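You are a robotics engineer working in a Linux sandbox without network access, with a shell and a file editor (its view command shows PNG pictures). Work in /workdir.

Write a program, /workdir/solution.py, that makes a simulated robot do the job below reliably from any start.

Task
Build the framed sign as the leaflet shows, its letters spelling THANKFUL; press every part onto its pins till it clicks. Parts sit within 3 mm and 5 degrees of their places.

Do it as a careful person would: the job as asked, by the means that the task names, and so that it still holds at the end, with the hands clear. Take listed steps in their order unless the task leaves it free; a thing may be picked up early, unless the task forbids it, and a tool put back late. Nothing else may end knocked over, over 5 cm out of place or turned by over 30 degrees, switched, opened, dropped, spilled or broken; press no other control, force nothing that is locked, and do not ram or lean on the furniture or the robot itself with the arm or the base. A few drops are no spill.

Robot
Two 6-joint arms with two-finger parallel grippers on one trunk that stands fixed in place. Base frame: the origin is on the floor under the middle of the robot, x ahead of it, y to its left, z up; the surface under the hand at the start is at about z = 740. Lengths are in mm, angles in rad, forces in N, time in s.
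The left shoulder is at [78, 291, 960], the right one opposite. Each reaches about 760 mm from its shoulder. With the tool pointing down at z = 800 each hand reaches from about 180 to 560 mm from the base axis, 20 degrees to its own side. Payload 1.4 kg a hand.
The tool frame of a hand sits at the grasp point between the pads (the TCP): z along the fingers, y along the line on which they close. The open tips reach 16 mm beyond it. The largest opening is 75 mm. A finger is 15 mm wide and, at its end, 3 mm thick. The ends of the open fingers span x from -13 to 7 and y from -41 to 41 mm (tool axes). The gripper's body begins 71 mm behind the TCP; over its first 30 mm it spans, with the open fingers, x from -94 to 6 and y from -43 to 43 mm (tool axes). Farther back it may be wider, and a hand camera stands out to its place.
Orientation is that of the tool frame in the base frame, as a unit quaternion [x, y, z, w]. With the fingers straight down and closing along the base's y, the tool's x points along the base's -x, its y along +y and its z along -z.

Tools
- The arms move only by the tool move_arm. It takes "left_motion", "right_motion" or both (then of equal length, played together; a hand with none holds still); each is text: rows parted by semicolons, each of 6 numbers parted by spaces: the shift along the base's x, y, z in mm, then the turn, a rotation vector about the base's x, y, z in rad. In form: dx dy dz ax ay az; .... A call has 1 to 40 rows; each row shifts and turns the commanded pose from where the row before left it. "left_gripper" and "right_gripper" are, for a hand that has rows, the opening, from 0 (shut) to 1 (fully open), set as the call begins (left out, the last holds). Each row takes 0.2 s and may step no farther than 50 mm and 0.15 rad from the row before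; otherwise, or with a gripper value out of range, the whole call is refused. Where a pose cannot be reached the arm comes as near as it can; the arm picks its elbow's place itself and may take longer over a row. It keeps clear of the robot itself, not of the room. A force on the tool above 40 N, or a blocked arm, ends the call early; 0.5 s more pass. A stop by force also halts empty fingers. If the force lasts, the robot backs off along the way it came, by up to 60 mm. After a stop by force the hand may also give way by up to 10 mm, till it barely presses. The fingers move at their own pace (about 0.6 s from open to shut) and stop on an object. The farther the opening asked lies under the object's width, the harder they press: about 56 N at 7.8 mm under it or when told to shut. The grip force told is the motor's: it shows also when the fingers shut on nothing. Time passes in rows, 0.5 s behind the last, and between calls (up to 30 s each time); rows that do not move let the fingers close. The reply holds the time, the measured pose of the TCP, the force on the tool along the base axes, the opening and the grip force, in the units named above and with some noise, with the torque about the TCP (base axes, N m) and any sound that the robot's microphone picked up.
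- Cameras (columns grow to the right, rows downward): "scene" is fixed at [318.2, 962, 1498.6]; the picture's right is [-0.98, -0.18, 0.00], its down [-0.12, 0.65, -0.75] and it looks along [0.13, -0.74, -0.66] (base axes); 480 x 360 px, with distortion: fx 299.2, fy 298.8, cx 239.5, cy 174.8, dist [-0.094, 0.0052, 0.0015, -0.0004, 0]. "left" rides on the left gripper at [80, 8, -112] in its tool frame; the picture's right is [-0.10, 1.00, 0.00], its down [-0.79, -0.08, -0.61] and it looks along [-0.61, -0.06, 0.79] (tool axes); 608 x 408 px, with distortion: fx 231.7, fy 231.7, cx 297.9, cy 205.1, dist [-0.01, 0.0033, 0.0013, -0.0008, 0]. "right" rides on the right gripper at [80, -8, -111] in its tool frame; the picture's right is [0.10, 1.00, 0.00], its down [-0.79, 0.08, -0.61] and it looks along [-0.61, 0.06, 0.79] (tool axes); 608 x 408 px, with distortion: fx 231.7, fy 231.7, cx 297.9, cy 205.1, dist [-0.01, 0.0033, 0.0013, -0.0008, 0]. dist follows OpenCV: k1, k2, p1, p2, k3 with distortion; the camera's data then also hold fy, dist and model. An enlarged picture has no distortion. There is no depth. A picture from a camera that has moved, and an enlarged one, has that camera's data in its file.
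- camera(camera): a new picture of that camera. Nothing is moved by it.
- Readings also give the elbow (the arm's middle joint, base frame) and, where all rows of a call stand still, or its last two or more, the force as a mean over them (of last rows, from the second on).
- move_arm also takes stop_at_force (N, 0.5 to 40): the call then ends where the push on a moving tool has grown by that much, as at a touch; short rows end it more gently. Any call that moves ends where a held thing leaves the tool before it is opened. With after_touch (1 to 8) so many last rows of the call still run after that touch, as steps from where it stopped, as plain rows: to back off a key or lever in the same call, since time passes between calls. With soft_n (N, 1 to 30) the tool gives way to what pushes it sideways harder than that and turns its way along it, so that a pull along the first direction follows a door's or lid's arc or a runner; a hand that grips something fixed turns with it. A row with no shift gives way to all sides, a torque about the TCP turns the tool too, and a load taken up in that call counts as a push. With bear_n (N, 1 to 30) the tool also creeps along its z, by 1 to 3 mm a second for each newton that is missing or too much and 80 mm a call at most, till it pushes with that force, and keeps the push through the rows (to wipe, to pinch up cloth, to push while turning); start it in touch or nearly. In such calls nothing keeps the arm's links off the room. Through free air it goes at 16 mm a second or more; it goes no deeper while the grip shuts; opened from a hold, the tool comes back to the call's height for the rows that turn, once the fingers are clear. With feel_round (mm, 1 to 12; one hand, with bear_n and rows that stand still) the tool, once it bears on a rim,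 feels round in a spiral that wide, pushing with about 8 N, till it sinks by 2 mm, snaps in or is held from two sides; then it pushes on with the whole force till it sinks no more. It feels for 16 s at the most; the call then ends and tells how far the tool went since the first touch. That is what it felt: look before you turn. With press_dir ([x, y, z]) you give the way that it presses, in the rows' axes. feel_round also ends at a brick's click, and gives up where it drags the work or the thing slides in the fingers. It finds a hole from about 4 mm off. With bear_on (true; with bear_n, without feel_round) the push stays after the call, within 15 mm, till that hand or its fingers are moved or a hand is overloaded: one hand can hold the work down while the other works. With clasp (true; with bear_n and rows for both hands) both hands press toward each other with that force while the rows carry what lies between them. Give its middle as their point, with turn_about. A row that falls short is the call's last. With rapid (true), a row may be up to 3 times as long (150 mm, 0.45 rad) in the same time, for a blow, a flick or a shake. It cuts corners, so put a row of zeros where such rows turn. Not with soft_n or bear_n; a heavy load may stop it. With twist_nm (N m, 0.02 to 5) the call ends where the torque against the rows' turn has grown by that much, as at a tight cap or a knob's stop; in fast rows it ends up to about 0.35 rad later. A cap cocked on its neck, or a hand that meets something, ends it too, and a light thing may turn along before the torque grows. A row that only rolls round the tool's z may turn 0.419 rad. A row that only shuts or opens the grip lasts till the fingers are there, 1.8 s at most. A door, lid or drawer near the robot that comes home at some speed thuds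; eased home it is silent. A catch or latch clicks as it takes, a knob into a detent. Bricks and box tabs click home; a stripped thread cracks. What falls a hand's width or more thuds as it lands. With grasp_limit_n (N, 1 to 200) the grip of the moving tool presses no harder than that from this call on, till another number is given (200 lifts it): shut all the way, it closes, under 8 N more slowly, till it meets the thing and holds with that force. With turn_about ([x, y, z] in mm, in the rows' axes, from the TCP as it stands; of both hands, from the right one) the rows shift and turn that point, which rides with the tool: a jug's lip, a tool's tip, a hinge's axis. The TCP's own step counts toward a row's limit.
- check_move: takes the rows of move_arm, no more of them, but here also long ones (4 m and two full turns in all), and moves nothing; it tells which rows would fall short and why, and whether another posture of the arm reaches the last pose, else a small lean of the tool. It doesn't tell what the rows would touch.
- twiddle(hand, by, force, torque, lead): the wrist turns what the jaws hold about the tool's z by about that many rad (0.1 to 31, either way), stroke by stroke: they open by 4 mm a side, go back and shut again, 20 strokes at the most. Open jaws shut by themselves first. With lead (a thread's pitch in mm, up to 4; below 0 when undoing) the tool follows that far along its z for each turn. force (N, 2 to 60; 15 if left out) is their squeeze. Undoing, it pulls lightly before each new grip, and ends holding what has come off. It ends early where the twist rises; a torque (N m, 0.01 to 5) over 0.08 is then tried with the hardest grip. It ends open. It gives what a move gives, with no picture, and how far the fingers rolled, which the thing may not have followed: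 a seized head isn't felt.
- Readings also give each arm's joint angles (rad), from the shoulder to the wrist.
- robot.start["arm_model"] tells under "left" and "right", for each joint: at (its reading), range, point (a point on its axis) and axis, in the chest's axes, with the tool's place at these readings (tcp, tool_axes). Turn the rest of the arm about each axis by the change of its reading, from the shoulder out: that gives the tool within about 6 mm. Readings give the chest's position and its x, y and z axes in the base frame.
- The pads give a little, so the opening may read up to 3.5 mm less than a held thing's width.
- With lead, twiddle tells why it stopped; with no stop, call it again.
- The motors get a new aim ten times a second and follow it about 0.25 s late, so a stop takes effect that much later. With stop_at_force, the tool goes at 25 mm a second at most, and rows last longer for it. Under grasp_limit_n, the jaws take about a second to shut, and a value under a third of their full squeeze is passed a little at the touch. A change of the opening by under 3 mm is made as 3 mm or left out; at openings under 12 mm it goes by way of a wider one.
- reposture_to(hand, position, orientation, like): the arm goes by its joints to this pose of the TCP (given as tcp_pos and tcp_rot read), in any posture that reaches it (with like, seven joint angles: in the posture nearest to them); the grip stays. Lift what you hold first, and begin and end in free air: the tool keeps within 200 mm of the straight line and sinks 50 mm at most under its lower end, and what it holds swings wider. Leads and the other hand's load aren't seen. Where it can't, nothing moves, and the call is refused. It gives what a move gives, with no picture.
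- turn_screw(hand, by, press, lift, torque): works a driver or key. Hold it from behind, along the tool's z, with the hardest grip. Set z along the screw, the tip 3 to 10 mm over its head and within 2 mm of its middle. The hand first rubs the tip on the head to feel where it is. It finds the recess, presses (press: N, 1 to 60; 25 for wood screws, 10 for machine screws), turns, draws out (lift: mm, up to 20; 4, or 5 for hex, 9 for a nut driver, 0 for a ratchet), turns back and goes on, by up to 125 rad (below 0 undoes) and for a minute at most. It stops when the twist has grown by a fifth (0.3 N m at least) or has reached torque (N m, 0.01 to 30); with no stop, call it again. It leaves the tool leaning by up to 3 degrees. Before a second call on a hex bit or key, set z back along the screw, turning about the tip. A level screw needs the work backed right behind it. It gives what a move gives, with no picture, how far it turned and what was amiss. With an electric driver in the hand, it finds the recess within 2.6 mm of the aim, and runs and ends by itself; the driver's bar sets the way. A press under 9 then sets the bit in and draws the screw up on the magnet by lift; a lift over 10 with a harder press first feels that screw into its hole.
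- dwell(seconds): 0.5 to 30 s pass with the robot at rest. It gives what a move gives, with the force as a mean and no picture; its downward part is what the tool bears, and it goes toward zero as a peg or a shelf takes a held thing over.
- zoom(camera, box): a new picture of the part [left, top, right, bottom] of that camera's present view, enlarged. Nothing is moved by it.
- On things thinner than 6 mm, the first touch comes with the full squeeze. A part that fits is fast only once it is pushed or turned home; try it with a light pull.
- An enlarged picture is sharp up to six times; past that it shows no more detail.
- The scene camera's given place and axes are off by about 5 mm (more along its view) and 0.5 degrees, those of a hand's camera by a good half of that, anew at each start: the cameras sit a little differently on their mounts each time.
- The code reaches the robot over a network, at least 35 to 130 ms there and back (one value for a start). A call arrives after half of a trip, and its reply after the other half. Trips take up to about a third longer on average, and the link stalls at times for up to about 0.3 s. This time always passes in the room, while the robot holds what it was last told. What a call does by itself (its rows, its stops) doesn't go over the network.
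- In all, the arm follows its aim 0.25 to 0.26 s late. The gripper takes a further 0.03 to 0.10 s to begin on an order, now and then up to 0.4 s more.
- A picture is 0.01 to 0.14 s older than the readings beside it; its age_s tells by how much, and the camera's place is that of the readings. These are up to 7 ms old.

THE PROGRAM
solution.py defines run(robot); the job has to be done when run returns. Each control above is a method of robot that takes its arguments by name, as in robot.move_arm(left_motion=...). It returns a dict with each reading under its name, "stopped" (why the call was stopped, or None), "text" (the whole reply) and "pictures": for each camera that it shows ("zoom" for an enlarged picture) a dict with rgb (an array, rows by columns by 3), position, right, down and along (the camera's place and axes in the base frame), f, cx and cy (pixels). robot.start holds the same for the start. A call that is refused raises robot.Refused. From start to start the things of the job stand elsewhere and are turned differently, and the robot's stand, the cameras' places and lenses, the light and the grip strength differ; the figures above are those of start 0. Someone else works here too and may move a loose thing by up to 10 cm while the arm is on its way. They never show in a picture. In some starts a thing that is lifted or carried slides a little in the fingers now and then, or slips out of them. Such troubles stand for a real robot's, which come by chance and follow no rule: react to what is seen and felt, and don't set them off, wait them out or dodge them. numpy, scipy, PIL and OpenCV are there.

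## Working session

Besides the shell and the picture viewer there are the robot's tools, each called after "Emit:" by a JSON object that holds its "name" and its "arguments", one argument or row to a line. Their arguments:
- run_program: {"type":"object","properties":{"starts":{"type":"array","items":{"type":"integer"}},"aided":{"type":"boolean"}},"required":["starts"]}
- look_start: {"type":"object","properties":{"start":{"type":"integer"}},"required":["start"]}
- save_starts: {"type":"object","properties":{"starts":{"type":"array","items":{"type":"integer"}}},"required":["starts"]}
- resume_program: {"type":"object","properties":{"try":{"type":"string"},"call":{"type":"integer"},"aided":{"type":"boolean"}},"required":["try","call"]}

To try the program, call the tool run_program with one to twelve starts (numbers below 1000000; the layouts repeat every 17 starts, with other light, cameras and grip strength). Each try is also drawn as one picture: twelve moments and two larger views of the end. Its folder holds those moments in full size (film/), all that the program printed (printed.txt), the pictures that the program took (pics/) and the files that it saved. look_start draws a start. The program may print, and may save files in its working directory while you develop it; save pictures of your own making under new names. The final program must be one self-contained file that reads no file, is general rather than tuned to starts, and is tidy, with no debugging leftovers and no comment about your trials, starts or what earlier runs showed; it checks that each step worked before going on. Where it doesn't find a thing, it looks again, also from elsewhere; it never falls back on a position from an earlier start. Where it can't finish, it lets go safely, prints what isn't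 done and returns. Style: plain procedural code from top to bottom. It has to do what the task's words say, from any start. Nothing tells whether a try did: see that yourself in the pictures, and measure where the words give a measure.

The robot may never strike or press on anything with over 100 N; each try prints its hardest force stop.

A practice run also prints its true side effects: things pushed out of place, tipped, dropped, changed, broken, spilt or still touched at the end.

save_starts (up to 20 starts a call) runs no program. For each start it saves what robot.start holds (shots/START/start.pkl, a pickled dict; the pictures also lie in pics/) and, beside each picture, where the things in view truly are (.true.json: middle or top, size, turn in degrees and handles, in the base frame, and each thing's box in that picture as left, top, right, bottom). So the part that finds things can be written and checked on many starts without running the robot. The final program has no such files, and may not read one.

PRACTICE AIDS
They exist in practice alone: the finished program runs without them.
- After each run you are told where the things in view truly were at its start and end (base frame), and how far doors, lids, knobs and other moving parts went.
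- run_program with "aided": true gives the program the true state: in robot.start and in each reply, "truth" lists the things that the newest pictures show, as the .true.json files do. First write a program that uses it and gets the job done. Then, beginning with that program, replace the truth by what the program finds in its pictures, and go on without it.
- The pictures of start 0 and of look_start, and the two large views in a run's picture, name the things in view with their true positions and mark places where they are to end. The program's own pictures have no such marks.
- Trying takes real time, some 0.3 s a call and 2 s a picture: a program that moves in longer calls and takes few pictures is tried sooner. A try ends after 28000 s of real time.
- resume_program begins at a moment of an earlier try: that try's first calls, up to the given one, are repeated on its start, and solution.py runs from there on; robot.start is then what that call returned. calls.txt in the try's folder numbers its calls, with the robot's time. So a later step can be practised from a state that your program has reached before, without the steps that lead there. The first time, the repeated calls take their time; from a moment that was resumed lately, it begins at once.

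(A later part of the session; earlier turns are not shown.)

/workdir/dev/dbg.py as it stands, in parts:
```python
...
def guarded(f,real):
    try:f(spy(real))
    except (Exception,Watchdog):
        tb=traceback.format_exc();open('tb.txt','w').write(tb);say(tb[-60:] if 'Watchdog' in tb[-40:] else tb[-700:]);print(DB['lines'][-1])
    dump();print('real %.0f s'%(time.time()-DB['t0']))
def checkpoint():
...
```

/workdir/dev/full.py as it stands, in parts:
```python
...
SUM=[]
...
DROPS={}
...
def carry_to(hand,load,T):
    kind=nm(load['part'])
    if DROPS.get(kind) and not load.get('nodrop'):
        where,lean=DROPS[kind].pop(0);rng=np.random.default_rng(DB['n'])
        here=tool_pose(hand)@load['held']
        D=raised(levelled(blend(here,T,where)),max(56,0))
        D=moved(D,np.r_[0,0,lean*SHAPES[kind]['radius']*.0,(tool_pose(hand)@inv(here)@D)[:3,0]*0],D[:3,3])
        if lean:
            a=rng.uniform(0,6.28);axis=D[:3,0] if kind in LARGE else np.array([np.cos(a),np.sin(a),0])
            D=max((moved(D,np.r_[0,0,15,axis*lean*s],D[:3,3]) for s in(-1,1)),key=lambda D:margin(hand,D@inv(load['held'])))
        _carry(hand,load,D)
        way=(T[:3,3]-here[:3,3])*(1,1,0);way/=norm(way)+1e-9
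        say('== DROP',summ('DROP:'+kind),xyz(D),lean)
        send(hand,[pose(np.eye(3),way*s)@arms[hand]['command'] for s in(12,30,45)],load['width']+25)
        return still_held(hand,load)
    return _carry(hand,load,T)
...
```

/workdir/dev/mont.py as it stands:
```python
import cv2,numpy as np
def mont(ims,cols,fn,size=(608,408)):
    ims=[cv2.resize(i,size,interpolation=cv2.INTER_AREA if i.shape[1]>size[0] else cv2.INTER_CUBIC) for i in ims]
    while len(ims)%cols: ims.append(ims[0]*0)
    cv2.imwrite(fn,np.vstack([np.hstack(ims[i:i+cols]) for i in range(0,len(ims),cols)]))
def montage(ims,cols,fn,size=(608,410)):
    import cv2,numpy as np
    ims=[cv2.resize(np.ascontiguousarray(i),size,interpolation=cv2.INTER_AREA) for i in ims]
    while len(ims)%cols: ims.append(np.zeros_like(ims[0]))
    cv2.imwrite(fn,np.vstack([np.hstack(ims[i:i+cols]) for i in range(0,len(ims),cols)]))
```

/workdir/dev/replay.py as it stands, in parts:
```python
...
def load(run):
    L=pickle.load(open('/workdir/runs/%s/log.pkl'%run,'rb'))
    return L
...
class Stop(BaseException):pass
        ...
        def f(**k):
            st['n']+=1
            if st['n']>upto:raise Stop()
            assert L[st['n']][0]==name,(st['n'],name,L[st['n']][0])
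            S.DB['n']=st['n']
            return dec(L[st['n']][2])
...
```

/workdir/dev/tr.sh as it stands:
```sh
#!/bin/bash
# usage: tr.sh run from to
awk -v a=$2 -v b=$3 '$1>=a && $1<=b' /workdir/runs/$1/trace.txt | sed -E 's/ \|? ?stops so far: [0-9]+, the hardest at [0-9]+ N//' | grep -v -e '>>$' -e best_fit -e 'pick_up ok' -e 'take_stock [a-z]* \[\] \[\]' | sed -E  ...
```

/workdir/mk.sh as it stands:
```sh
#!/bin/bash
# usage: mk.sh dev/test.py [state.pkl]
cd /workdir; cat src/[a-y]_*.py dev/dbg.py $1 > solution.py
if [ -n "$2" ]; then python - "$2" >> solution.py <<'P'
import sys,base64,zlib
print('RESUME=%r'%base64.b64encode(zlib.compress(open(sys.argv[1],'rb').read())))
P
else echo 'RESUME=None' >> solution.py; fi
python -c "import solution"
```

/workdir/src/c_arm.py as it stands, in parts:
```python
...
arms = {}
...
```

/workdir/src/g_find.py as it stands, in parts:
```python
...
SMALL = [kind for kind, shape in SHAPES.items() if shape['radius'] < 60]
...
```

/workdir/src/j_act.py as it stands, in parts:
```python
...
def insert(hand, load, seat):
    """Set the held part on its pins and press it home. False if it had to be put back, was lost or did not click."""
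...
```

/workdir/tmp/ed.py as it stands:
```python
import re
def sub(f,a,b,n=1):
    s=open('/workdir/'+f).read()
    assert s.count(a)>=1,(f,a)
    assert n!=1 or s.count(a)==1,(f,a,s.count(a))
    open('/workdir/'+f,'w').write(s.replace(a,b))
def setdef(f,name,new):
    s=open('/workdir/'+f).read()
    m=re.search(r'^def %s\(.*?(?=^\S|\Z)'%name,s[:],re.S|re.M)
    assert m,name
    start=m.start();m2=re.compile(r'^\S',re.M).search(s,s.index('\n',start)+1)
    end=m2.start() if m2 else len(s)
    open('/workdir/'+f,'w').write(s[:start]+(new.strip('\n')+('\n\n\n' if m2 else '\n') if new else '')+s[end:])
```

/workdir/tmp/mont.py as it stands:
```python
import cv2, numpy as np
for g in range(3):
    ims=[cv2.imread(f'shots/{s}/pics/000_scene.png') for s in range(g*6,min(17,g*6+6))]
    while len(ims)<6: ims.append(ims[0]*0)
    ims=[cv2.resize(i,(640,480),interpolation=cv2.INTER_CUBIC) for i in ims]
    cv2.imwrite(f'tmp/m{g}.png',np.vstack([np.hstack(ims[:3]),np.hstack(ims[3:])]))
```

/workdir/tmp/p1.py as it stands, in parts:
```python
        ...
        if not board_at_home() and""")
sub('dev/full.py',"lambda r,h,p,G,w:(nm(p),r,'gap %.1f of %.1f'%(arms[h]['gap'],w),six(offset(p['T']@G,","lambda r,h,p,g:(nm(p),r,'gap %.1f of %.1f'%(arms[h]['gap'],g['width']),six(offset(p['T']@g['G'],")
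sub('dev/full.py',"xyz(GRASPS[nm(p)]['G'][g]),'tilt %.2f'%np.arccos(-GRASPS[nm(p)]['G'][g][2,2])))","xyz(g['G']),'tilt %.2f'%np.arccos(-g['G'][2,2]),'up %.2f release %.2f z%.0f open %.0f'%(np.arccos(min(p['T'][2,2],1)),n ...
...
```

```bash
cd /workdir; cat > tmp/e.py <<'E'
from ed import *
sub('dev/full.py',"""    if DROPS.get(kind) and not load.get('nodrop'):
        where,lean=DROPS[kind].pop(0);rng=np.random.default_rng(DB['n'])
""","""    rng=np.random.default_rng([DB['n'],int(abs(arms[hand]['read'][0,3])*1e3)])
    if rng.random()<DROPS.get('rate',0)*(1+(kind in SMALL)) and not load['part']['tumbled'] and sum('DROP' in s for s in SUM)<DROPS.get('most',3):
        DROPS[kind]=[(rng.uniform(.25,1),0 if 'plank' in kind else rng.choice([0,0,0,.6,1.2]))]
    if DROPS.get(kind):
        where,lean=DROPS[kind].pop(0)
""")
sub('dev/dbg.py',"print('real %.0f s'%(time.time()-DB['t0']))","import resource;print('real %.0f s cpu %.0f mem %.0f'%(time.time()-DB['t0'],time.process_time(),resource.getrusage(0).ru_maxrss/1e3))")
E
(cd tmp; python e.py); (cat dev/full.py; echo "LIMITS[:]=[1500,3000];DROPS.update(rate=.07)") > tmp/t.py; ./mk.sh tmp/t.py; rm -rf runs/00* runs/010* runs/011*
```

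```text
(no output)
```

Emit:
{"name": "run_program", "arguments": {
  "starts": [18,19,20,21,23,27,28,29,30,32]
}}

```text
start 18: the program ran to its end; ended at 2330 s after 1501 calls; force stops 0; side effects: none; picture: runs/027_start18/film.png
truly, at the start (base frame, mm): sign board middle [511.0, 42.0, 751.0], turned -89.0 degrees; two-pin plank middle [546.0, 417.0, 749.0], turned -88.0 degrees; four-pin plank middle [749.0, 490.0, 749.0], turned 77.0 degrees; word plank middle [686.0, 112.0, 753.0], turned -96.0 degrees; long frame rail middle [410.0, 497.0, 753.0], turned -90.0 degrees; long frame rail middle [224.0, 307.0, 753.0], turned 110.0 degrees; short frame rail middle [558.0, -275.0, 753.0], turned 0.0 degrees; short frame rail middle [711.0, -332.0, 753.0], turned 95.0 degrees; t-shaped letter middle [659.0, -400.0, 745.0], turned -89.0 degrees; h-shaped letter middle [680.0, -175.0, 745.0], turned 174.0 degrees; a-shaped letter middle [371.0, -411.0, 745.0], turned 49.0 degrees; n-shaped letter middle [266.0, -142.0, 745.0], turned 64.0 degrees; k-shaped letter middle [418.0, -231.0, 745.0], turned -67.0 degrees; f-shaped letter middle [705.0, -506.0, 745.0], turned 156.0 degrees; u-shaped letter middle [290.0, 102.0, 745.0], turned -73.0 degrees; l-shaped letter middle [321.0, -240.0, 745.0], turned 74.0 degrees
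truly, at the end (base frame, mm): sign board middle [335.0, -30.0, 751.0], turned -88.0 degrees; two-pin plank middle [391.0, -28.0, 759.0], turned -88.0 degrees; four-pin plank middle [280.0, -32.0, 759.0], turned -88.0 degrees; word plank middle [335.0, -30.0, 763.0], turned -88.0 degrees; long frame rail middle [242.0, -33.0, 764.0], turned 92.0 degrees; long frame rail middle [429.0, -27.0, 764.0], turned 92.0 degrees; short frame rail middle [341.0, -199.0, 764.0], turned -89.0 degrees; short frame rail middle [330.0, 139.0, 764.0], turned 92.0 degrees; t-shaped letter middle [331.0, 103.0, 774.0], turned -88.0 degrees; h-shaped letter middle [333.0, 65.0, 774.0], turned -88.0 degrees; a-shaped letter middle [334.0, 27.0, 774.0], turned -88.0 degrees; n-shaped letter middle [335.0, -11.0, 774.0], turned 92.0 degrees; k-shaped letter middle [336.0, -49.0, 774.0], turned -88.0 degrees; f-shaped letter middle [705.0, -506.0, 745.0], turned 156.0 degrees; u-shaped letter middle [221.0, 169.0, 756.0], turned 49.0 degrees; l-shaped letter middle [340.0, -163.0, 774.0], turned -88.0 degrees
1501 t2326                        ^^^^^^^^^^^^^^^^
<run_path>.Watchdog

real 2074 s cpu 452 mem 254
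c:longR c:shortR c:N c:K c:U! c:leftS slide TOP PLANK r:bottom BOTTOM PLANK r:word WORD PLANK LONG RAIL LONG RAIL SHORT RAIL c:shortR SHORT RAIL N A c:T T r:H H K L c:U nopick:U U! askew85 nopick:U askew70 nopick:U askew76 nopick:U askew81 nopick:U askew81 nopick:U askew81 nopick:U askew81 nopick:U askew82 nopick:U askew81 nopick:U askew81 nopick:U askew81 nopick:U askew81 nopick:U askew81 nopick:U askew80 nopick:U askew81 nopick:U askew81 nopick:U askew81 nopick:U askew82 nopick:U askew81 nopick:U askew86 nopick:U askew76 nopick:U askew79 nopick:U askew80 nopick:U askew80 nopick:U askew80 nopick:U askew81 nopick:U askew81 nopick:U askew81 nopick:U askew81 nopick:U askew82 nopick:U askew81 nopick:U askew80 nopick:U askew80 nopick:U askew77 nopick:U askew80 nopick:U askew80 nopick:U askew80 nopick:U askew81 nopick:U askew80 nopick:U askew80 nopick:U askew81 nopick:U askew81 nopick:U askew81 nopick:U askew80 nopick:U askew81 nopick:U askew80 nopick:U askew80 nopick:U askew80 nopick:U askew80 nopick:U askew81 nopick:U askew82 nopick:U askew82 nopick:U askew80 nopick:U askew81

start 19: the program ran to its end; ended at 1071 s after 827 calls; force stops 6, the hardest at 40 N; side effects: none; picture: runs/027_start19/film.png
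truly, at the start (base frame, mm): sign board middle [428.0, 130.0, 751.0], turned -3.0 degrees; two-pin plank middle [561.0, 451.0, 749.0], turned -88.0 degrees; four-pin plank middle [672.0, 467.0, 749.0], turned -91.0 degrees; word plank middle [676.0, 115.0, 753.0], turned -90.0 degrees; long frame rail middle [285.0, 540.0, 753.0], turned 65.0 degrees; long frame rail middle [422.0, 535.0, 753.0], turned -99.0 degrees; short frame rail middle [481.0, -119.0, 753.0], turned 35.0 degrees; short frame rail middle [605.0, -221.0, 753.0], turned -5.0 degrees; t-shaped letter middle [304.0, -221.0, 745.0], turned -15.0 degrees; h-shaped letter middle [295.0, -295.0, 745.0], turned 163.0 degrees; a-shaped letter middle [613.0, -41.0, 745.0], turned -175.0 degrees; n-shaped letter middle [679.0, -299.0, 745.0], turned 19.0 degrees; k-shaped letter middle [556.0, -542.0, 745.0], turned 157.0 degrees; f-shaped letter middle [482.0, -458.0, 745.0], turned 121.0 degrees; u-shaped letter middle [307.0, -104.0, 745.0], turned 114.0 degrees; l-shaped letter middle [467.0, -355.0, 745.0], turned -150.0 degrees
truly, at the end (base frame, mm): sign board middle [342.0, -31.0, 751.0], turned -89.0 degrees; two-pin plank middle [397.0, -31.0, 759.0], turned -89.0 degrees; four-pin plank middle [286.0, -32.0, 759.0], turned -89.0 degrees; word plank middle [342.0, -31.0, 763.0], turned -89.0 degrees; long frame rail middle [436.0, -30.0, 764.0], turned -89.0 degrees; long frame rail middle [248.0, -32.0, 764.0], turned 91.0 degrees; short frame rail middle [343.0, -200.0, 764.0], turned 91.0 degrees; short frame rail middle [340.0, 138.0, 764.0], turned -90.0 degrees; t-shaped letter middle [340.0, 102.0, 774.0], turned -89.0 degrees; n-shaped letter middle [341.0, -12.0, 774.0],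 turned 91.0 degrees; k-shaped letter middle [556.0, -542.0, 745.0], turned 157.0 degrees; u-shaped letter middle [310.0, -413.0, 745.0], turned 65.0 degrees; l-shaped letter middle [416.0, -216.0, 757.0], turned -150.0 degrees; olive sprig middle [414.0, 313.0, 745.0], turned 13.0 degrees; olive sprig middle [387.0, -280.0, 745.0], turned 105.0 degrees; wooden heart middle [702.0, -115.0, 745.0], turned 127.0 degrees
Not fitted: K, U, L, left sprig, right sprig, heart
real 1156 s cpu 154 mem 222
c:shortR DROP:T c:T! c:U slide slide TOP PLANK r:bottom BOTTOM PLANK r:word r:word WORD PLANK DROP:longR LONG RAIL! LONG RAIL LONG RAIL SHORT RAIL nopick:shortR nopick:shortR nopick:shortR r:shortR! nopick:shortR nopick:shortR nopick:shortR nopick:shortR r:shortR SHORT RAIL T H r:A A r:N N F DROP:L L! askew90 askew79

start 20: the program ran to its end; ended at 1251 s after 935 calls; force stops 0; side effects: none; picture: runs/027_start20/film.png
truly, at the start (base frame, mm): sign board middle [442.0, 19.0, 751.0], turned -88.0 degrees; two-pin plank middle [605.0, 375.0, 749.0], turned -90.0 degrees; four-pin plank middle [739.0, 396.0, 749.0], turned 87.0 degrees; word plank middle [735.0, -70.0, 753.0], turned -91.0 degrees; long frame rail middle [273.0, 279.0, 753.0], turned 91.0 degrees; long frame rail middle [534.0, 399.0, 753.0], turned -86.0 degrees; short frame rail middle [608.0, -325.0, 753.0], turned 0.0 degrees; short frame rail middle [667.0, -350.0, 753.0], turned 0.0 degrees; t-shaped letter middle [661.0, -202.0, 745.0], turned -130.0 degrees; h-shaped letter middle [591.0, -492.0, 745.0], turned 135.0 degrees; a-shaped letter middle [524.0, -237.0, 745.0], turned 24.0 degrees; n-shaped letter middle [597.0, 21.0, 745.0], turned 126.0 degrees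; k-shaped letter middle [338.0, -253.0, 745.0], turned 28.0 degrees; f-shaped letter middle [544.0, -379.0, 745.0], turned 135.0 degrees; u-shaped letter middle [434.0, -376.0, 745.0], turned -17.0 degrees; l-shaped letter middle [407.0, -285.0, 745.0], turned 119.0 degrees
truly, at the end (base frame, mm): sign board middle [341.0, -32.0, 751.0], turned -89.0 degrees; two-pin plank middle [396.0, -31.0, 759.0], turned -89.0 degrees; four-pin plank middle [286.0, -34.0, 759.0], turned -89.0 degrees; word plank middle [341.0, -32.0, 763.0], turned -89.0 degrees; long frame rail middle [435.0, -30.0, 764.0], turned 91.0 degrees; long frame rail middle [247.0, -34.0, 764.0], turned -89.0 degrees; short frame rail middle [345.0, -201.0, 764.0], turned -89.0 degrees; short frame rail middle [337.0, 137.0, 764.0], turned -89.0 degrees; t-shaped letter middle [338.0, 101.0, 774.0], turned -89.0 degrees; h-shaped letter middle [339.0, 63.0, 774.0], turned -89.0 degrees; a-shaped letter middle [340.0, 25.0, 774.0], turned -89.0 degrees; n-shaped letter middle [341.0, -13.0, 774.0], turned 91.0 degrees; k-shaped letter middle [341.0, -51.0, 774.0], turned -89.0 degrees; f-shaped letter middle [342.0, -89.0, 774.0], turned -88.0 degrees; u-shaped letter middle [343.0, -127.0, 774.0], turned -89.0 degrees; l-shaped letter middle [344.0, -165.0, 774.0], turned -89.0 degrees
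The sign is built, and all its parts have clicked home.
real 1235 s cpu 113 mem 221
c:longR slide r:top TOP PLANK c:longR r:bottom BOTTOM PLANK c:F r:shortR DROP:N c:N! c:T r:word r:word WORD PLANK LONG RAIL LONG RAIL SHORT RAIL r:shortR SHORT RAIL T N H c:A A F L U c:K K LEFT SPRIG RIGHT SPRIG r:heart c:heart HEART

start 21: the program ran to its end; ended at 1007 s after 754 calls; force stops 0; side effects: none; picture: runs/027_start21/film.png
truly, at the start (base frame, mm): sign board middle [514.0, -48.0, 751.0], turned -88.0 degrees; two-pin plank middle [283.0, 355.0, 749.0], turned -93.0 degrees; four-pin plank middle [559.0, 323.0, 749.0], turned -91.0 degrees; word plank middle [670.0, -50.0, 753.0], turned -90.0 degrees; long frame rail middle [397.0, 437.0, 753.0], turned -95.0 degrees; long frame rail middle [470.0, 400.0, 753.0], turned -86.0 degrees; short frame rail middle [560.0, -389.0, 753.0], turned 1.0 degrees; short frame rail middle [742.0, -315.0, 753.0], turned -60.0 degrees; t-shaped letter middle [493.0, -431.0, 745.0], turned -126.0 degrees; h-shaped letter middle [339.0, -644.0, 745.0], turned 67.0 degrees; a-shaped letter middle [319.0, -396.0, 745.0], turned 160.0 degrees; n-shaped letter middle [340.0, -68.0, 745.0], turned -105.0 degrees; k-shaped letter middle [330.0, -218.0, 745.0], turned 80.0 degrees; f-shaped letter middle [402.0, -437.0, 745.0], turned -65.0 degrees; u-shaped letter middle [462.0, -315.0, 745.0], turned 61.0 degrees; l-shaped letter middle [310.0, -303.0, 745.0], turned 161.0 degrees
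truly, at the end (base frame, mm): sign board middle [337.0, -32.0, 751.0], turned -88.0 degrees; two-pin plank middle [392.0, -29.0, 759.0], turned -88.0 degrees; four-pin plank middle [281.0, -34.0, 759.0], turned -88.0 degrees; word plank middle [337.0, -32.0, 763.0], turned -88.0 degrees; long frame rail middle [243.0, -35.0, 764.0], turned 92.0 degrees; long frame rail middle [430.0, -28.0, 764.0], turned 92.0 degrees; short frame rail middle [343.0, -200.0, 764.0], turned -88.0 degrees; short frame rail middle [330.0, 137.0, 764.0], turned -88.0 degrees; t-shaped letter middle [331.0, 101.0, 774.0], turned -88.0 degrees; h-shaped letter middle [333.0, 63.0, 774.0], turned -88.0 degrees; a-shaped letter middle [334.0, 25.0, 774.0], turned -88.0 degrees; n-shaped letter middle [336.0, -13.0, 774.0], turned -88.0 degrees; k-shaped letter middle [337.0, -50.0, 774.0], turned -88.0 degrees; f-shaped letter middle [339.0, -89.0, 774.0], turned -88.0 degrees; u-shaped letter middle [340.0, -126.0, 774.0], turned -87.0 degrees; l-shaped letter middle [342.0, -164.0, 774.0], turned -88.0 degrees
The sign is built, and all its parts have clicked home.
real 1112 s cpu 105 mem 206
c:N c:K c:leftS slide BOTTOM PLANK TOP PLANK r:word WORD PLANK LONG RAIL LONG RAIL SHORT RAIL c:shortR SHORT RAIL! SHORT RAIL! SHORT RAIL N A H T L K U c:F F LEFT SPRIG RIGHT SPRIG r:heart HEART

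start 23: the program ran to its end; ended at 1330 s after 952 calls; force stops 0; side effects: none; picture: runs/027_start23/film.png
truly, at the start (base frame, mm): sign board middle [500.0, -100.0, 751.0], turned -90.0 degrees; two-pin plank middle [591.0, 264.0, 749.0], turned -90.0 degrees; four-pin plank middle [728.0, 323.0, 749.0], turned -67.0 degrees; word plank middle [695.0, -63.0, 753.0], turned -86.0 degrees; long frame rail middle [320.0, 404.0, 753.0], turned 108.0 degrees; long frame rail middle [451.0, 360.0, 753.0], turned 87.0 degrees; short frame rail middle [562.0, -429.0, 753.0], turned 7.0 degrees; short frame rail middle [736.0, -547.0, 753.0], turned -167.0 degrees; t-shaped letter middle [478.0, -381.0, 745.0], turned -153.0 degrees; h-shaped letter middle [508.0, -577.0, 745.0], turned 77.0 degrees; a-shaped letter middle [571.0, -687.0, 745.0], turned 4.0 degrees; n-shaped letter middle [309.0, -191.0, 745.0], turned -152.0 degrees; k-shaped letter middle [463.0, -462.0, 745.0], turned -151.0 degrees; u-shaped letter middle [334.0, -338.0, 745.0], turned 102.0 degrees; olive sprig middle [309.0, 115.0, 745.0], turned -111.0 degrees; olive sprig middle [306.0, -679.0, 745.0], turned 175.0 degrees
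truly, at the end (base frame, mm): sign board middle [336.0, -36.0, 751.0], turned -91.0 degrees; two-pin plank middle [391.0, -38.0, 759.0], turned -91.0 degrees; four-pin plank middle [281.0, -35.0, 759.0], turned -91.0 degrees; word plank middle [336.0, -36.0, 763.0], turned -91.0 degrees; long frame rail middle [430.0, -39.0, 764.0], turned -91.0 degrees; long frame rail middle [242.0, -34.0, 764.0], turned -91.0 degrees; short frame rail middle [332.0, -205.0, 764.0], turned -91.0 degrees; short frame rail middle [340.0, 133.0, 764.0], turned -91.0 degrees; t-shaped letter middle [339.0, 97.0, 774.0], turned -92.0 degrees; h-shaped letter middle [338.0, 59.0, 774.0], turned -92.0 degrees; a-shaped letter middle [337.0, 21.0, 774.0], turned -92.0 degrees; n-shaped letter middle [336.0, -17.0, 774.0], turned -91.0 degrees; k-shaped letter middle [336.0, -55.0, 774.0], turned -91.0 degrees; f-shaped letter middle [335.0, -93.0, 774.0], turned -91.0 degrees; u-shaped letter middle [334.0, -131.0, 774.0], turned -91.0 degrees; l-shaped letter middle [333.0, -169.0, 774.0], turned -91.0 degrees
The sign is built, and all its parts have clicked home.
real 1341 s cpu 157 mem 225
DROP:N c:N! askew180 c:N askew93 nopick:N c:leftS slide r:top TOP PLANK r:bottom DROP:bottom BOTTOM PLANK! askew4 c:bottom BOTTOM PLANK r:word DROP:word WORD PLANK! askew1 c:word WORD PLANK LONG RAIL LONG RAIL SHORT RAIL r:shortR r:shortR SHORT RAIL T H r:N N c:A A K U c:L L c:F F LEFT SPRIG RIGHT SPRIG HEART

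start 27: the program ran to its end; ended at 1333 s after 1001 calls; force stops 0; side effects: none; picture: runs/027_start27/film.png
truly, at the start (base frame, mm): sign board middle [500.0, -100.0, 751.0], turned -90.0 degrees; two-pin plank middle [580.0, 280.0, 749.0], turned -92.0 degrees; four-pin plank middle [772.0, 299.0, 749.0], turned -110.0 degrees; word plank middle [679.0, -88.0, 753.0], turned -83.0 degrees; long frame rail middle [364.0, 372.0, 753.0], turned 98.0 degrees; long frame rail middle [461.0, 353.0, 753.0], turned 98.0 degrees; short frame rail middle [267.0, -161.0, 753.0], turned -140.0 degrees; short frame rail middle [522.0, -429.0, 753.0], turned -2.0 degrees; t-shaped letter middle [454.0, -374.0, 745.0], turned -48.0 degrees; h-shaped letter middle [490.0, -595.0, 745.0], turned -3.0 degrees; a-shaped letter middle [363.0, -660.0, 745.0], turned -67.0 degrees; n-shaped letter middle [587.0, -556.0, 745.0], turned -40.0 degrees; k-shaped letter middle [355.0, -351.0, 745.0], turned -26.0 degrees; f-shaped letter middle [238.0, -537.0, 745.0], turned -11.0 degrees; u-shaped letter middle [731.0, -371.0, 745.0], turned -121.0 degrees; l-shaped letter middle [724.0, -440.0, 745.0], turned -73.0 degrees
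truly, at the end (base frame, mm): sign board middle [337.0, -31.0, 751.0], turned -89.0 degrees; two-pin plank middle [392.0, -30.0, 759.0], turned -89.0 degrees; four-pin plank middle [282.0, -32.0, 759.0], turned -89.0 degrees; word plank middle [337.0, -31.0, 763.0], turned -89.0 degrees; long frame rail middle [243.0, -33.0, 764.0], turned -89.0 degrees; long frame rail middle [431.0, -29.0, 764.0], turned -89.0 degrees; short frame rail middle [334.0, 138.0, 764.0], turned -89.0 degrees; short frame rail middle [340.0, -200.0, 764.0], turned 91.0 degrees; t-shaped letter middle [335.0, 102.0, 774.0], turned -89.0 degrees; h-shaped letter middle [335.0, 64.0, 774.0], turned 91.0 degrees; a-shaped letter middle [336.0, 26.0, 774.0], turned -89.0 degrees; n-shaped letter middle [337.0, -12.0, 774.0], turned 91.0 degrees; k-shaped letter middle [337.0, -50.0, 774.0], turned -89.0 degrees; f-shaped letter middle [338.0, -88.0, 774.0], turned -89.0 degrees; u-shaped letter middle [339.0, -126.0, 774.0], turned -90.0 degrees; l-shaped letter middle [340.0, -164.0, 774.0], turned -89.0 degrees
The sign is built, and all its parts have clicked home.
real 1320 s cpu 121 mem 220
c:shortR c:leftS slide r:top TOP PLANK c:longR r:bottom r:bottom BOTTOM PLANK r:word tips:word WORD PLANK LONG RAIL LONG RAIL SHORT RAIL SHORT RAIL H N c:T T c:A A c:F F c:K K r:U r:U U c:L L DROP:rightS RIGHT SPRIG! LEFT SPRIG RIGHT SPRIG c:heart DROP:heart HEART! askew26 c:heart HEART

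start 28: the program ran to its end; ended at 759 s after 516 calls; force stops 0; side effects: none; picture: runs/027_start28/film.png
truly, at the start (base frame, mm): sign board middle [519.0, 109.0, 751.0], turned -90.0 degrees; two-pin plank middle [565.0, 510.0, 749.0], turned -93.0 degrees; four-pin plank middle [718.0, 490.0, 749.0], turned -103.0 degrees; word plank middle [700.0, 61.0, 753.0], turned -84.0 degrees; long frame rail middle [256.0, 366.0, 753.0], turned 108.0 degrees; long frame rail middle [473.0, 563.0, 753.0], turned -93.0 degrees; short frame rail middle [435.0, -109.0, 753.0], turned -93.0 degrees; short frame rail middle [641.0, -414.0, 753.0], turned 5.0 degrees; t-shaped letter middle [291.0, -249.0, 745.0], turned -86.0 degrees; h-shaped letter middle [426.0, -520.0, 745.0], turned -141.0 degrees; a-shaped letter middle [682.0, -156.0, 745.0], turned 66.0 degrees; n-shaped letter middle [321.0, 62.0, 745.0], turned 116.0 degrees; k-shaped letter middle [777.0, -233.0, 745.0], turned 112.0 degrees; f-shaped letter middle [608.0, -150.0, 745.0], turned -166.0 degrees; u-shaped letter middle [370.0, -314.0, 745.0], turned -52.0 degrees; l-shaped letter middle [542.0, -303.0, 745.0], turned 15.0 degrees
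truly, at the end (base frame, mm): sign board middle [336.0, -32.0, 751.0], turned -89.0 degrees; two-pin plank middle [391.0, -32.0, 759.0], turned -89.0 degrees; four-pin plank middle [281.0, -33.0, 759.0], turned -89.0 degrees; word plank middle [336.0, -32.0, 763.0], turned -89.0 degrees; long frame rail middle [242.0, -34.0, 763.0], turned 91.0 degrees; long frame rail middle [468.0, 628.0, 753.0], turned -97.0 degrees; short frame rail middle [381.0, -369.0, 753.0], turned -97.0 degrees; short frame rail middle [641.0, -414.0, 753.0], turned 5.0 degrees; t-shaped letter middle [291.0, -249.0, 745.0], turned -86.0 degrees; h-shaped letter middle [426.0, -520.0, 745.0], turned -141.0 degrees; a-shaped letter middle [682.0, -156.0, 745.0], turned 66.0 degrees; n-shaped letter middle [359.0, 316.0, 745.0], turned 13.0 degrees; k-shaped letter middle [777.0, -233.0, 745.0], turned 112.0 degrees; f-shaped letter middle [608.0, -150.0, 745.0], turned -166.0 degrees; u-shaped letter middle [370.0, -314.0, 745.0], turned -52.0 degrees; l-shaped letter middle [542.0, -303.0, 745.0], turned 15.0 degrees
Not fitted: long rail, long rail, short rail, short rail, T, H, A, N, K, F, U, L, left sprig, right sprig, heart
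real 849 s cpu 149 mem 214
c:longR c:shortR DROP:N c:N! c:N c:leftS c:heart slide r:top TOP PLANK r:bottom BOTTOM PLANK r:word WORD PLANK DROP:longR LONG RAIL! askew87 c:longR tips:longR LONG RAIL! askew106

start 29: the program ran to its end; ended at 1476 s after 1035 calls; force stops 0; side effects: none; picture: runs/027_start29/film.png
truly, at the start (base frame, mm): sign board middle [508.0, 95.0, 751.0], turned -89.0 degrees; two-pin plank middle [269.0, 464.0, 749.0], turned 105.0 degrees; four-pin plank middle [725.0, 459.0, 749.0], turned -85.0 degrees; word plank middle [666.0, 98.0, 753.0], turned -89.0 degrees; long frame rail middle [392.0, 456.0, 753.0], turned -87.0 degrees; long frame rail middle [462.0, 492.0, 753.0], turned -85.0 degrees; short frame rail middle [687.0, -328.0, 753.0], turned -4.0 degrees; short frame rail middle [546.0, -284.0, 753.0], turned -1.0 degrees; t-shaped letter middle [374.0, -144.0, 745.0], turned 26.0 degrees; h-shaped letter middle [386.0, -300.0, 745.0], turned -131.0 degrees; a-shaped letter middle [619.0, -251.0, 745.0], turned -106.0 degrees; n-shaped letter middle [291.0, -118.0, 745.0], turned 134.0 degrees; k-shaped letter middle [290.0, -510.0, 745.0], turned -136.0 degrees; f-shaped letter middle [447.0, -163.0, 745.0], turned 142.0 degrees; u-shaped letter middle [348.0, -18.0, 745.0], turned 126.0 degrees; l-shaped letter middle [639.0, -552.0, 745.0], turned 147.0 degrees
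truly, at the end (base frame, mm): sign board middle [342.0, -28.0, 751.0], turned -87.0 degrees; two-pin plank middle [397.0, -25.0, 759.0], turned -87.0 degrees; four-pin plank middle [287.0, -30.0, 759.0], turned -87.0 degrees; word plank middle [342.0, -28.0, 763.0], turned -87.0 degrees; long frame rail middle [248.0, -32.0, 764.0], turned 93.0 degrees; long frame rail middle [436.0, -23.0, 764.0], turned -87.0 degrees; short frame rail middle [334.0, 141.0, 764.0], turned -87.0 degrees; short frame rail middle [350.0, -197.0, 764.0], turned 93.0 degrees; t-shaped letter middle [336.0, 105.0, 774.0], turned -87.0 degrees; h-shaped letter middle [337.0, 67.0, 774.0], turned -87.0 degrees; a-shaped letter middle [339.0, 29.0, 774.0], turned -87.0 degrees; n-shaped letter middle [341.0, -9.0, 774.0], turned 92.0 degrees; k-shaped letter middle [343.0, -47.0, 774.0], turned -87.0 degrees; f-shaped letter middle [344.0, -85.0, 774.0], turned -87.0 degrees; u-shaped letter middle [346.0, -123.0, 774.0], turned -87.0 degrees; l-shaped letter middle [348.0, -161.0, 774.0], turned -87.0 degrees
The sign is built, and all its parts have clicked home.
real 1524 s cpu 201 mem 216
c:T c:N c:F nopick:U nopick:U nopick:U c:U c:leftS! c:leftS slide TOP PLANK r:bottom BOTTOM PLANK r:word WORD PLANK nopick:longR DROP:longR LONG RAIL! LONG RAIL LONG RAIL! LONG RAIL nopick:shortR SHORT RAIL c:A r:shortR SHORT RAIL N A H T DROP:F F! askew17 c:F F K nopick:U nopick:U U r:L L RIGHT SPRIG LEFT SPRIG HEART

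start 30: the program ran to its end; ended at 1218 s after 898 calls; force stops 0; side effects: none; picture: runs/027_start30/film.png
truly, at the start (base frame, mm): sign board middle [370.0, 132.0, 751.0], turned 168.0 degrees; two-pin plank middle [585.0, 520.0, 749.0], turned -91.0 degrees; four-pin plank middle [677.0, 517.0, 749.0], turned 97.0 degrees; word plank middle [635.0, 137.0, 753.0], turned -93.0 degrees; long frame rail middle [412.0, 524.0, 753.0], turned -93.0 degrees; long frame rail middle [318.0, 504.0, 753.0], turned -77.0 degrees; short frame rail middle [545.0, -215.0, 753.0], turned -5.0 degrees; short frame rail middle [596.0, -199.0, 753.0], turned 0.0 degrees; t-shaped letter middle [383.0, -121.0, 745.0], turned -161.0 degrees; h-shaped letter middle [671.0, -209.0, 745.0], turned 0.0 degrees; a-shaped letter middle [474.0, -351.0, 745.0], turned -107.0 degrees; n-shaped letter middle [292.0, -142.0, 745.0], turned 61.0 degrees; k-shaped letter middle [660.0, -483.0, 745.0], turned 110.0 degrees; f-shaped letter middle [720.0, -303.0, 745.0], turned 99.0 degrees; u-shaped letter middle [423.0, -215.0, 745.0], turned -109.0 degrees; l-shaped letter middle [360.0, -298.0, 745.0], turned -10.0 degrees
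truly, at the end (base frame, mm): sign board middle [336.0, -36.0, 751.0], turned 89.0 degrees; two-pin plank middle [281.0, -35.0, 759.0], turned 89.0 degrees; four-pin plank middle [391.0, -37.0, 759.0], turned 89.0 degrees; word plank middle [336.0, -36.0, 763.0], turned 89.0 degrees; long frame rail middle [430.0, -37.0, 764.0], turned 89.0 degrees; long frame rail middle [242.0, -35.0, 764.0], turned 90.0 degrees; short frame rail middle [334.0, -205.0, 764.0], turned 89.0 degrees; short frame rail middle [338.0, 133.0, 764.0], turned -91.0 degrees; t-shaped letter middle [334.0, -169.0, 774.0], turned 89.0 degrees; h-shaped letter middle [335.0, -131.0, 774.0], turned 89.0 degrees; a-shaped letter middle [335.0, -93.0, 774.0], turned 90.0 degrees; n-shaped letter middle [336.0, -55.0, 774.0], turned 89.0 degrees; k-shaped letter middle [336.0, -17.0, 774.0], turned 89.0 degrees; f-shaped letter middle [336.0, 21.0, 774.0], turned 89.0 degrees; u-shaped letter middle [337.0, 58.0, 774.0], turned 88.0 degrees; l-shaped letter middle [337.0, 97.0, 774.0], turned 89.0 degrees
The sign is built, and all its parts have clicked home.
real 1281 s cpu 145 mem 221
c:T c:N c:U slide r:top! DROP:top TOP PLANK! TOP PLANK r:bottom DROP:bottom BOTTOM PLANK! BOTTOM PLANK r:word WORD PLANK LONG RAIL LONG RAIL SHORT RAIL r:shortR SHORT RAIL T N A r:H DROP:H H! askew17 c:H H nopick:U L r:U nopick:U U c:K K c:F F RIGHT SPRIG LEFT SPRIG r:heart HEART

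start 32: the program ran to its end; ended at 1153 s after 808 calls; force stops 0; side effects: none; picture: runs/027_start32/film.png
truly, at the start (base frame, mm): sign board middle [501.0, 7.0, 751.0], turned -92.0 degrees; two-pin plank middle [538.0, 385.0, 749.0], turned -94.0 degrees; four-pin plank middle [679.0, 461.0, 749.0], turned 79.0 degrees; word plank middle [668.0, -11.0, 753.0], turned -91.0 degrees; long frame rail middle [261.0, 363.0, 753.0], turned -100.0 degrees; long frame rail middle [473.0, 396.0, 753.0], turned -89.0 degrees; short frame rail middle [528.0, -346.0, 753.0], turned 2.0 degrees; short frame rail middle [585.0, -332.0, 753.0], turned 7.0 degrees; t-shaped letter middle [300.0, -397.0, 745.0], turned -91.0 degrees; h-shaped letter middle [662.0, -223.0, 745.0], turned 10.0 degrees; a-shaped letter middle [515.0, -500.0, 745.0], turned 51.0 degrees; n-shaped letter middle [647.0, -401.0, 745.0], turned 84.0 degrees; k-shaped letter middle [769.0, -325.0, 745.0], turned -89.0 degrees; f-shaped letter middle [368.0, -431.0, 745.0], turned 176.0 degrees; u-shaped letter middle [329.0, -41.0, 745.0], turned -55.0 degrees; l-shaped letter middle [342.0, -208.0, 745.0], turned -52.0 degrees
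truly, at the end (base frame, mm): sign board middle [339.0, -33.0, 751.0], turned -88.0 degrees; two-pin plank middle [394.0, -32.0, 759.0], turned -88.0 degrees; four-pin plank middle [283.0, -35.0, 759.0], turned -88.0 degrees; word plank middle [339.0, -33.0, 763.0], turned -88.0 degrees; long frame rail middle [433.0, -31.0, 764.0], turned 92.0 degrees; long frame rail middle [245.0, -36.0, 764.0], turned 92.0 degrees; short frame rail middle [343.0, -202.0, 764.0], turned 92.0 degrees; short frame rail middle [334.0, 136.0, 764.0], turned 92.0 degrees; t-shaped letter middle [335.0, 100.0, 774.0], turned -88.0 degrees; h-shaped letter middle [336.0, 62.0, 774.0], turned 92.0 degrees; a-shaped letter middle [337.0, 24.0, 774.0], turned -88.0 degrees; n-shaped letter middle [338.0, -14.0, 774.0], turned -88.0 degrees; k-shaped letter middle [339.0, -52.0, 774.0], turned -88.0 degrees; f-shaped letter middle [340.0, -90.0, 774.0], turned -88.0 degrees; u-shaped letter middle [341.0, -128.0, 774.0], turned -88.0 degrees; l-shaped letter middle [342.0, -166.0, 774.0], turned -88.0 degrees
The sign is built, and all its parts have clicked home.
real 1171 s cpu 108 mem 221
c:U c:L slide TOP PLANK r:bottom BOTTOM PLANK r:word WORD PLANK LONG RAIL LONG RAIL SHORT RAIL SHORT RAIL A T c:N N r:H H U F L r:K c:K K RIGHT SPRIG c:leftS DROP:leftS LEFT SPRIG! LEFT SPRIG HEART! HEART
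```

```bash
cd /workdir; for r in 18 29 30; do echo "--- $r"; grep -E "PICK \w+ U |grab U|put_down c:U|insert U|held thing|hunt U" runs/027_start$r/trace.txt | head -22 | sed -E 's/ t[0-9]+ / /' | cut -c1-150; done
```

```text
--- 18
189 == PICK left U (287.8 102.9 740.0 -73.0d) (7.0 0.0 19.2 180.0d) tilt 0.00 
198 grab U True gap 42.8 of 44.0 [0.32 0.58 -0.30 | -0.02 0.11 -0.10]
203    >> stopped in row 2 (left hand): the held thing left the tool; the commanded pose is now the measured one
206 put_down c:U! (339.5 372.2 740.0 83.9d) None
209 hunt U (314.4 264.9 740.0 139.1d) False up 0.00 [('1.00', '1.00', '0.0'), ('0.99', '1.00', '3.1'), ('0.31', '0.00', '1.9'), ('0.39', '0.00', '1.8'
693 == PICK left U (314.4 264.9 740.0 139.1d) (0.0 5.4 20.1 90.0d) tilt 0.20 
702 grab U True gap 31.2 of 33.0 [-0.16 1.15 0.36 | 0.33 -0.07 -0.10]
711 put_down c:U (321.2 276.8 740.0 28.2d) (320.8 277.0 740.0 27.9d)
711 == PICK left U (320.8 277.0 740.0 27.9d) (-11.8 0.0 20.2 180.0d) tilt 0.40 
721 grab U False gap 58.0 of 44.0 
724 == PICK left U (350.1 294.2 740.0 87.9d) (4.2 0.0 20.2 180.0d) tilt 0.40 
732 grab U True gap 42.4 of 44.0 [0.19 0.76 0.18 | 0.01 -0.16 0.15]
734    >> stopped in row 15 (left hand): the held thing left the tool; the commanded pose is now the measured one
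736 insert U!
739 hunt U (352.6 111.2 798.5 -88.0d) True up 1.48 [('0.78', '1.00', '1.5'), ('0.61', '0.00', '1.7'), ('0.76', '1.00', '1.7'), ('0.35', '0.34', '1.4')
740 == PICK left U (352.6 111.2 798.5 -88.0d) (0.0 13.3 9.4 -90.0d) tilt 1.18 up 1.48 release 0.40 z9 open 14
743 grab U False gap 46.8 of 33.0 
746 hunt U (328.1 46.2 795.6 -2.2d) True up 1.23 [('0.80', '1.00', '1.2'), ('0.78', '0.94', '1.9'), ('0.79', '1.00', '1.2'), ('0.17', '0.09', '3.1')]
747 == PICK left U (328.1 46.2 795.6 -2.2d) (14.0 11.7 5.4 167.8d) tilt 1.57 up 1.23 release 0.40 z8 open 14
753 grab U False gap 24.8 of 10.8 
756 hunt U None False  [('0.20', '0.34', '1.7'), ('0.00', '0.00', '2.8'), ('0.13', '0.32', '1.1'), ('0.00', '0.00', '0.0')]
760 hunt U None False  [('0.22', '0.29', '1.5'), ('0.20', '0.09', '1.6'), ('0.11', '0.07', '1.8'), ('0.18', '0.17', '1.6')]
--- 29
153 == PICK right U (345.6 -16.1 740.0 126.9d) (0.0 5.4 20.1 90.0d) tilt 0.20 
155 grab U False gap 47.2 of 33.0 
160 == PICK left U (329.3 54.9 740.0 144.9d) (10.4 -0.0 20.1 -0.0d) tilt 0.20 
171 grab U False gap 57.5 of 44.0 
176 == PICK left U (376.3 1.5 740.0 -2.8d) (-11.8 0.0 20.2 180.0d) tilt 0.40 
186 grab U False gap 57.5 of 44.0 
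190 == PICK left U (383.9 17.1 740.0 71.4d) (0.0 5.4 20.1 90.0d) tilt 0.20 
199 grab U True gap 31.3 of 33.0 [0.48 0.95 -0.30 | 0.00 -0.22 0.04]
208 put_down c:U (314.5 258.0 740.0 51.6d) (314.8 258.1 740.0 51.5d)
219    >> stopped in row 4 (left hand): the held thing left the tool; the commanded pose is now the measured one
390    >> stopped in row 4 (left hand): the held thing left the tool; the commanded pose is now the measured one
461    >> stopped in row 4 (left hand): the held thing left the tool; the commanded pose is now the measured one
868 == PICK left U (314.8 258.1 740.0 51.5d) (5.6 0.0 20.1 180.0d) tilt 0.20 
879 grab U False gap 57.5 of 44.0 
882 == PICK left U (281.2 227.3 740.0 -47.2d) (5.6 0.0 20.1 180.0d) tilt 0.20 
892 grab U False gap 57.7 of 44.0 
895 == PICK left U (287.2 251.2 740.0 -119.5d) (-10.4 0.0 20.1 180.0d) tilt 0.20 
903 grab U True gap 42.5 of 44.0 [-0.12 -1.18 -0.98 | -0.29 -0.28 -0.16]
918 insert U
--- 30
146 == PICK right U (423.0 -213.5 740.0 -108.4d) (-0.0 0.6 20.1 -90.0d) tilt 0.20 
154 grab U True gap 31.4 of 33.0 [-0.20 -0.32 -1.02 | -0.15 -0.23 -0.16]
163 put_down c:U (321.7 -373.6 740.0 -23.0d) (321.5 -373.1 740.0 -22.8d)
634 == PICK right U (321.5 -373.1 740.0 -22.8d) (-10.4 0.0 20.1 180.0d) tilt 0.20 
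644 grab U False gap 58.2 of 44.0 
681 == PICK right U (328.2 -414.8 740.0 53.1d) (5.6 0.0 20.1 180.0d) tilt 0.20 
691 grab U False gap 57.8 of 44.0 
694 == PICK right U (305.4 -436.1 740.0 -0.9d) (5.6 0.0 20.1 180.0d) tilt 0.20 
703 grab U True gap 41.0 of 44.0 [0.67 0.25 -0.48 | 0.23 -0.18 0.17]
719 insert U
```

```bash
cd /workdir; dev/tr.sh 027_start18 736 840 | cut -c1-175 | head -60; python - <<'E'
import sys,glob;sys.path.insert(0,'dev')
from replay import *
from mont import montage
fs=sorted(glob.glob('runs/027_start18/o*_*.jpg'));fs=[f for f in fs if int(f.split('/')[-1][1:5])>=739][:12];print([f.split('/')[-1] for f in fs])
montage([cv2.imread(f) for f in fs],4,'tmp/m.png',(456,306))
E
```

```text
736 insert U!
739 hunt U (352.6 111.2 798.5 -88.0d) up 1.48 [('0.78', '1.00', '1.5'), ('0.61', '0.00', '1.7'), ('0.76', '1.00', '1.7'), ('0.35', '0.34', '1.4')]
740 == PICK left U (352.6 111.2 798.5 -88.0d) (0.0 13.3 9.4 -90.0d) tilt 1.18 up 1.48 release 0.40 z9 open 14
743 measure U False (351.7 118.4 798.5 -32.5d) s0.08 m0.00 n310 mk 32 [-0.90 7.24 -0.01 | 8.61 -1.50 55.39]
743 grab U False gap 46.8 of 33.0 
743 pick_up nopick:U
746 hunt U (328.1 46.2 795.6 -2.2d) up 1.23 [('0.80', '1.00', '1.2'), ('0.78', '0.94', '1.9'), ('0.79', '1.00', '1.2'), ('0.17', '0.09', '3.1')]
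747 == PICK left U (328.1 46.2 795.6 -2.2d) (14.0 11.7 5.4 167.8d) tilt 1.57 up 1.23 release 0.40 z8 open 14
750 measure U (323.7 53.7 795.6 9.6d) s0.72 m0.57 n348 mk 32 [-4.37 7.52 -0.01 | -3.14 9.14 10.64]
752 measure U False (323.9 55.0 795.6 10.3d) s0.65 m0.00 n246 mk 0 [0.12 1.32 -0.02 | 0.56 -1.11 0.86]
753 grab U False gap 24.8 of 10.8 
753 pick_up nopick:U
756 hunt U None False [('0.20', '0.34', '1.7'), ('0.00', '0.00', '2.8'), ('0.13', '0.32', '1.1'), ('0.00', '0.00', '0.0')]
757 take_stock left ['U'] [[218, -28, 1266, 0], [798, 113, 26791, 1]]
760 hunt U None False [('0.22', '0.29', '1.5'), ('0.20', '0.09', '1.6'), ('0.11', '0.07', '1.8'), ('0.18', '0.17', '1.6')]
762 take_stock left ['U'] [[214, 178, 2345, 0]]
765 hunt U None False [('0.70', '0.94', '1.8'), ('0.41', '0.37', '1.8'), ('0.78', '1.00', '1.8'), ('0.75', '0.00', '1.2')]
766 take_stock left ['U'] []
770 hunt U (247.4 -73.2 796.5 86.2d) up 1.33 [('0.68', '0.00', '1.3'), ('0.86', '1.00', '1.8'), ('0.67', '0.00', '1.8'), ('0.68', '0.00', '1.3')]
771 == PICK right U (247.4 -73.2 796.5 86.2d) (0.0 16.3 7.9 90.0d) tilt 1.31 up 1.33 release 0.40 z8 open 14
774 measure U (244.6 -71.0 796.5 83.2d) s0.67 m0.00 n249 mk 0 [-2.80 2.20 -0.00 | 0.88 -8.88 0.13]
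776 measure U (240.2 -73.1 796.0 79.5d) s0.86 m1.00 n399 mk 32 [-4.48 0.02 -0.47 | 0.03 -9.95 0.07]
781 grab U False gap 46.8 of 33.0 
781 pick_up nopick:U
784 hunt U (248.9 -90.4 799.7 -96.4d) up 1.42 [('0.89', '1.00', '1.4'), ('0.85', '1.00', '1.7'), ('0.55', '0.00', '1.4'), ('0.86', '1.00', '1.4')]
785 == PICK right U (248.9 -90.4 799.7 -96.4d) (19.7 -6.4 5.4 42.9d) tilt 1.57 up 1.42 release 0.40 z11 open 14
788 measure U (240.9 -91.2 799.5 -92.6d) s0.90 m1.00 n245 mk 32 [-7.99 -0.78 -0.23 | -0.29 4.09 0.14]
790 measure U (241.4 -91.2 799.4 -91.9d) s0.90 m1.00 n297 mk 32 [0.53 -0.06 -0.01 | -0.06 0.84 -0.07]
795 grab U False gap 24.8 of 10.8 
795 pick_up nopick:U
798 hunt U (250.4 -105.1 793.0 96.7d) up 1.42 [('0.85', '1.00', '1.4'), ('0.65', '0.00', '1.4'), ('0.84', '1.00', '1.7'), ('0.81', '1.00', '1.4')]
799 == PICK right U (250.4 -105.1 793.0 96.7d) (16.2 11.0 5.4 149.4d) tilt 1.57 up 1.42 release 0.40 z8 open 14
802 measure U (241.9 -105.0 793.0 94.7d) s0.68 m0.00 n203 mk 0 [-8.53 0.10 -0.00 | -0.01 4.01 0.34]
804 measure U (243.0 -104.0 793.0 93.8d) s0.69 m0.00 n231 mk 0 [1.08 0.32 0.00 | -0.11 1.03 -0.29]
809 grab U False gap 24.8 of 10.8 
809 pick_up nopick:U
812 hunt U (250.3 -128.7 799.7 -96.7d) up 1.42 [('0.89', '1.00', '1.4'), ('0.89', '1.00', '1.7'), ('0.68', '0.00', '1.4'), ('0.60', '0.00', '1.4')]
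813 == PICK right U (250.3 -128.7 799.7 -96.7d) (-5.2 -11.3 5.4 43.1d) tilt 1.57 up 1.42 release 0.45 z12 open 14
816 measure U (242.2 -128.2 799.7 -92.4d) s0.91 m1.00 n243 mk 32 [-8.10 0.48 0.01 | 0.07 4.23 0.39]
818 measure U (243.4 -127.7 799.7 -91.7d) s0.89 m0.94 n299 mk 32 [1.17 0.44 0.05 | -0.03 1.00 -0.27]
823 grab U False gap 24.8 of 10.8 
823 pick_up nopick:U
826 hunt U (250.9 -139.8 796.4 90.6d) up 1.41 [('0.68', '0.00', '1.4'), ('0.67', '0.00', '1.4'), ('0.82', '1.00', '1.7'), ('0.85', '1.00', '1.7')]
827 == PICK right U (250.9 -139.8 796.4 90.6d) (0.0 13.8 8.7 90.0d) tilt 1.06 up 1.41 release 0.25 z5 open 14
830 measure U (251.2 -138.3 796.4 90.5d) s0.84 m1.00 n386 mk 32 [0.35 1.47 -0.03 | 0.41 -0.03 -0.01]
832 measure U (251.3 -138.0 796.4 90.3d) s0.85 m1.00 n400 mk 32 [0.10 0.30 -0.00 | -0.03 -0.87 -0.17]
837 grab U False gap 46.4 of 33.0 
837 pick_up nopick:U
840 hunt U (249.7 -109.4 797.9 -95.1d) up 1.44 [('0.89', '1.00', '1.7'), ('0.68', '0.00', '1.4'), ('0.67', '0.00', '1.7'), ('0.67', '0.00', '1.4')]
['o0739_hunt.jpg', 'o0743_measure.jpg', 'o0746_hunt.jpg', 'o0752_measure.jpg', 'o0756_hunt.jpg', 'o0760_hunt.jpg', 'o0765_hunt.jpg', 'o0770_hunt.jpg', 'o0784_hunt.jpg', 'o0798_hunt.jpg', 'o0812_hunt.jpg', 'o0826_hunt.jpg']
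```

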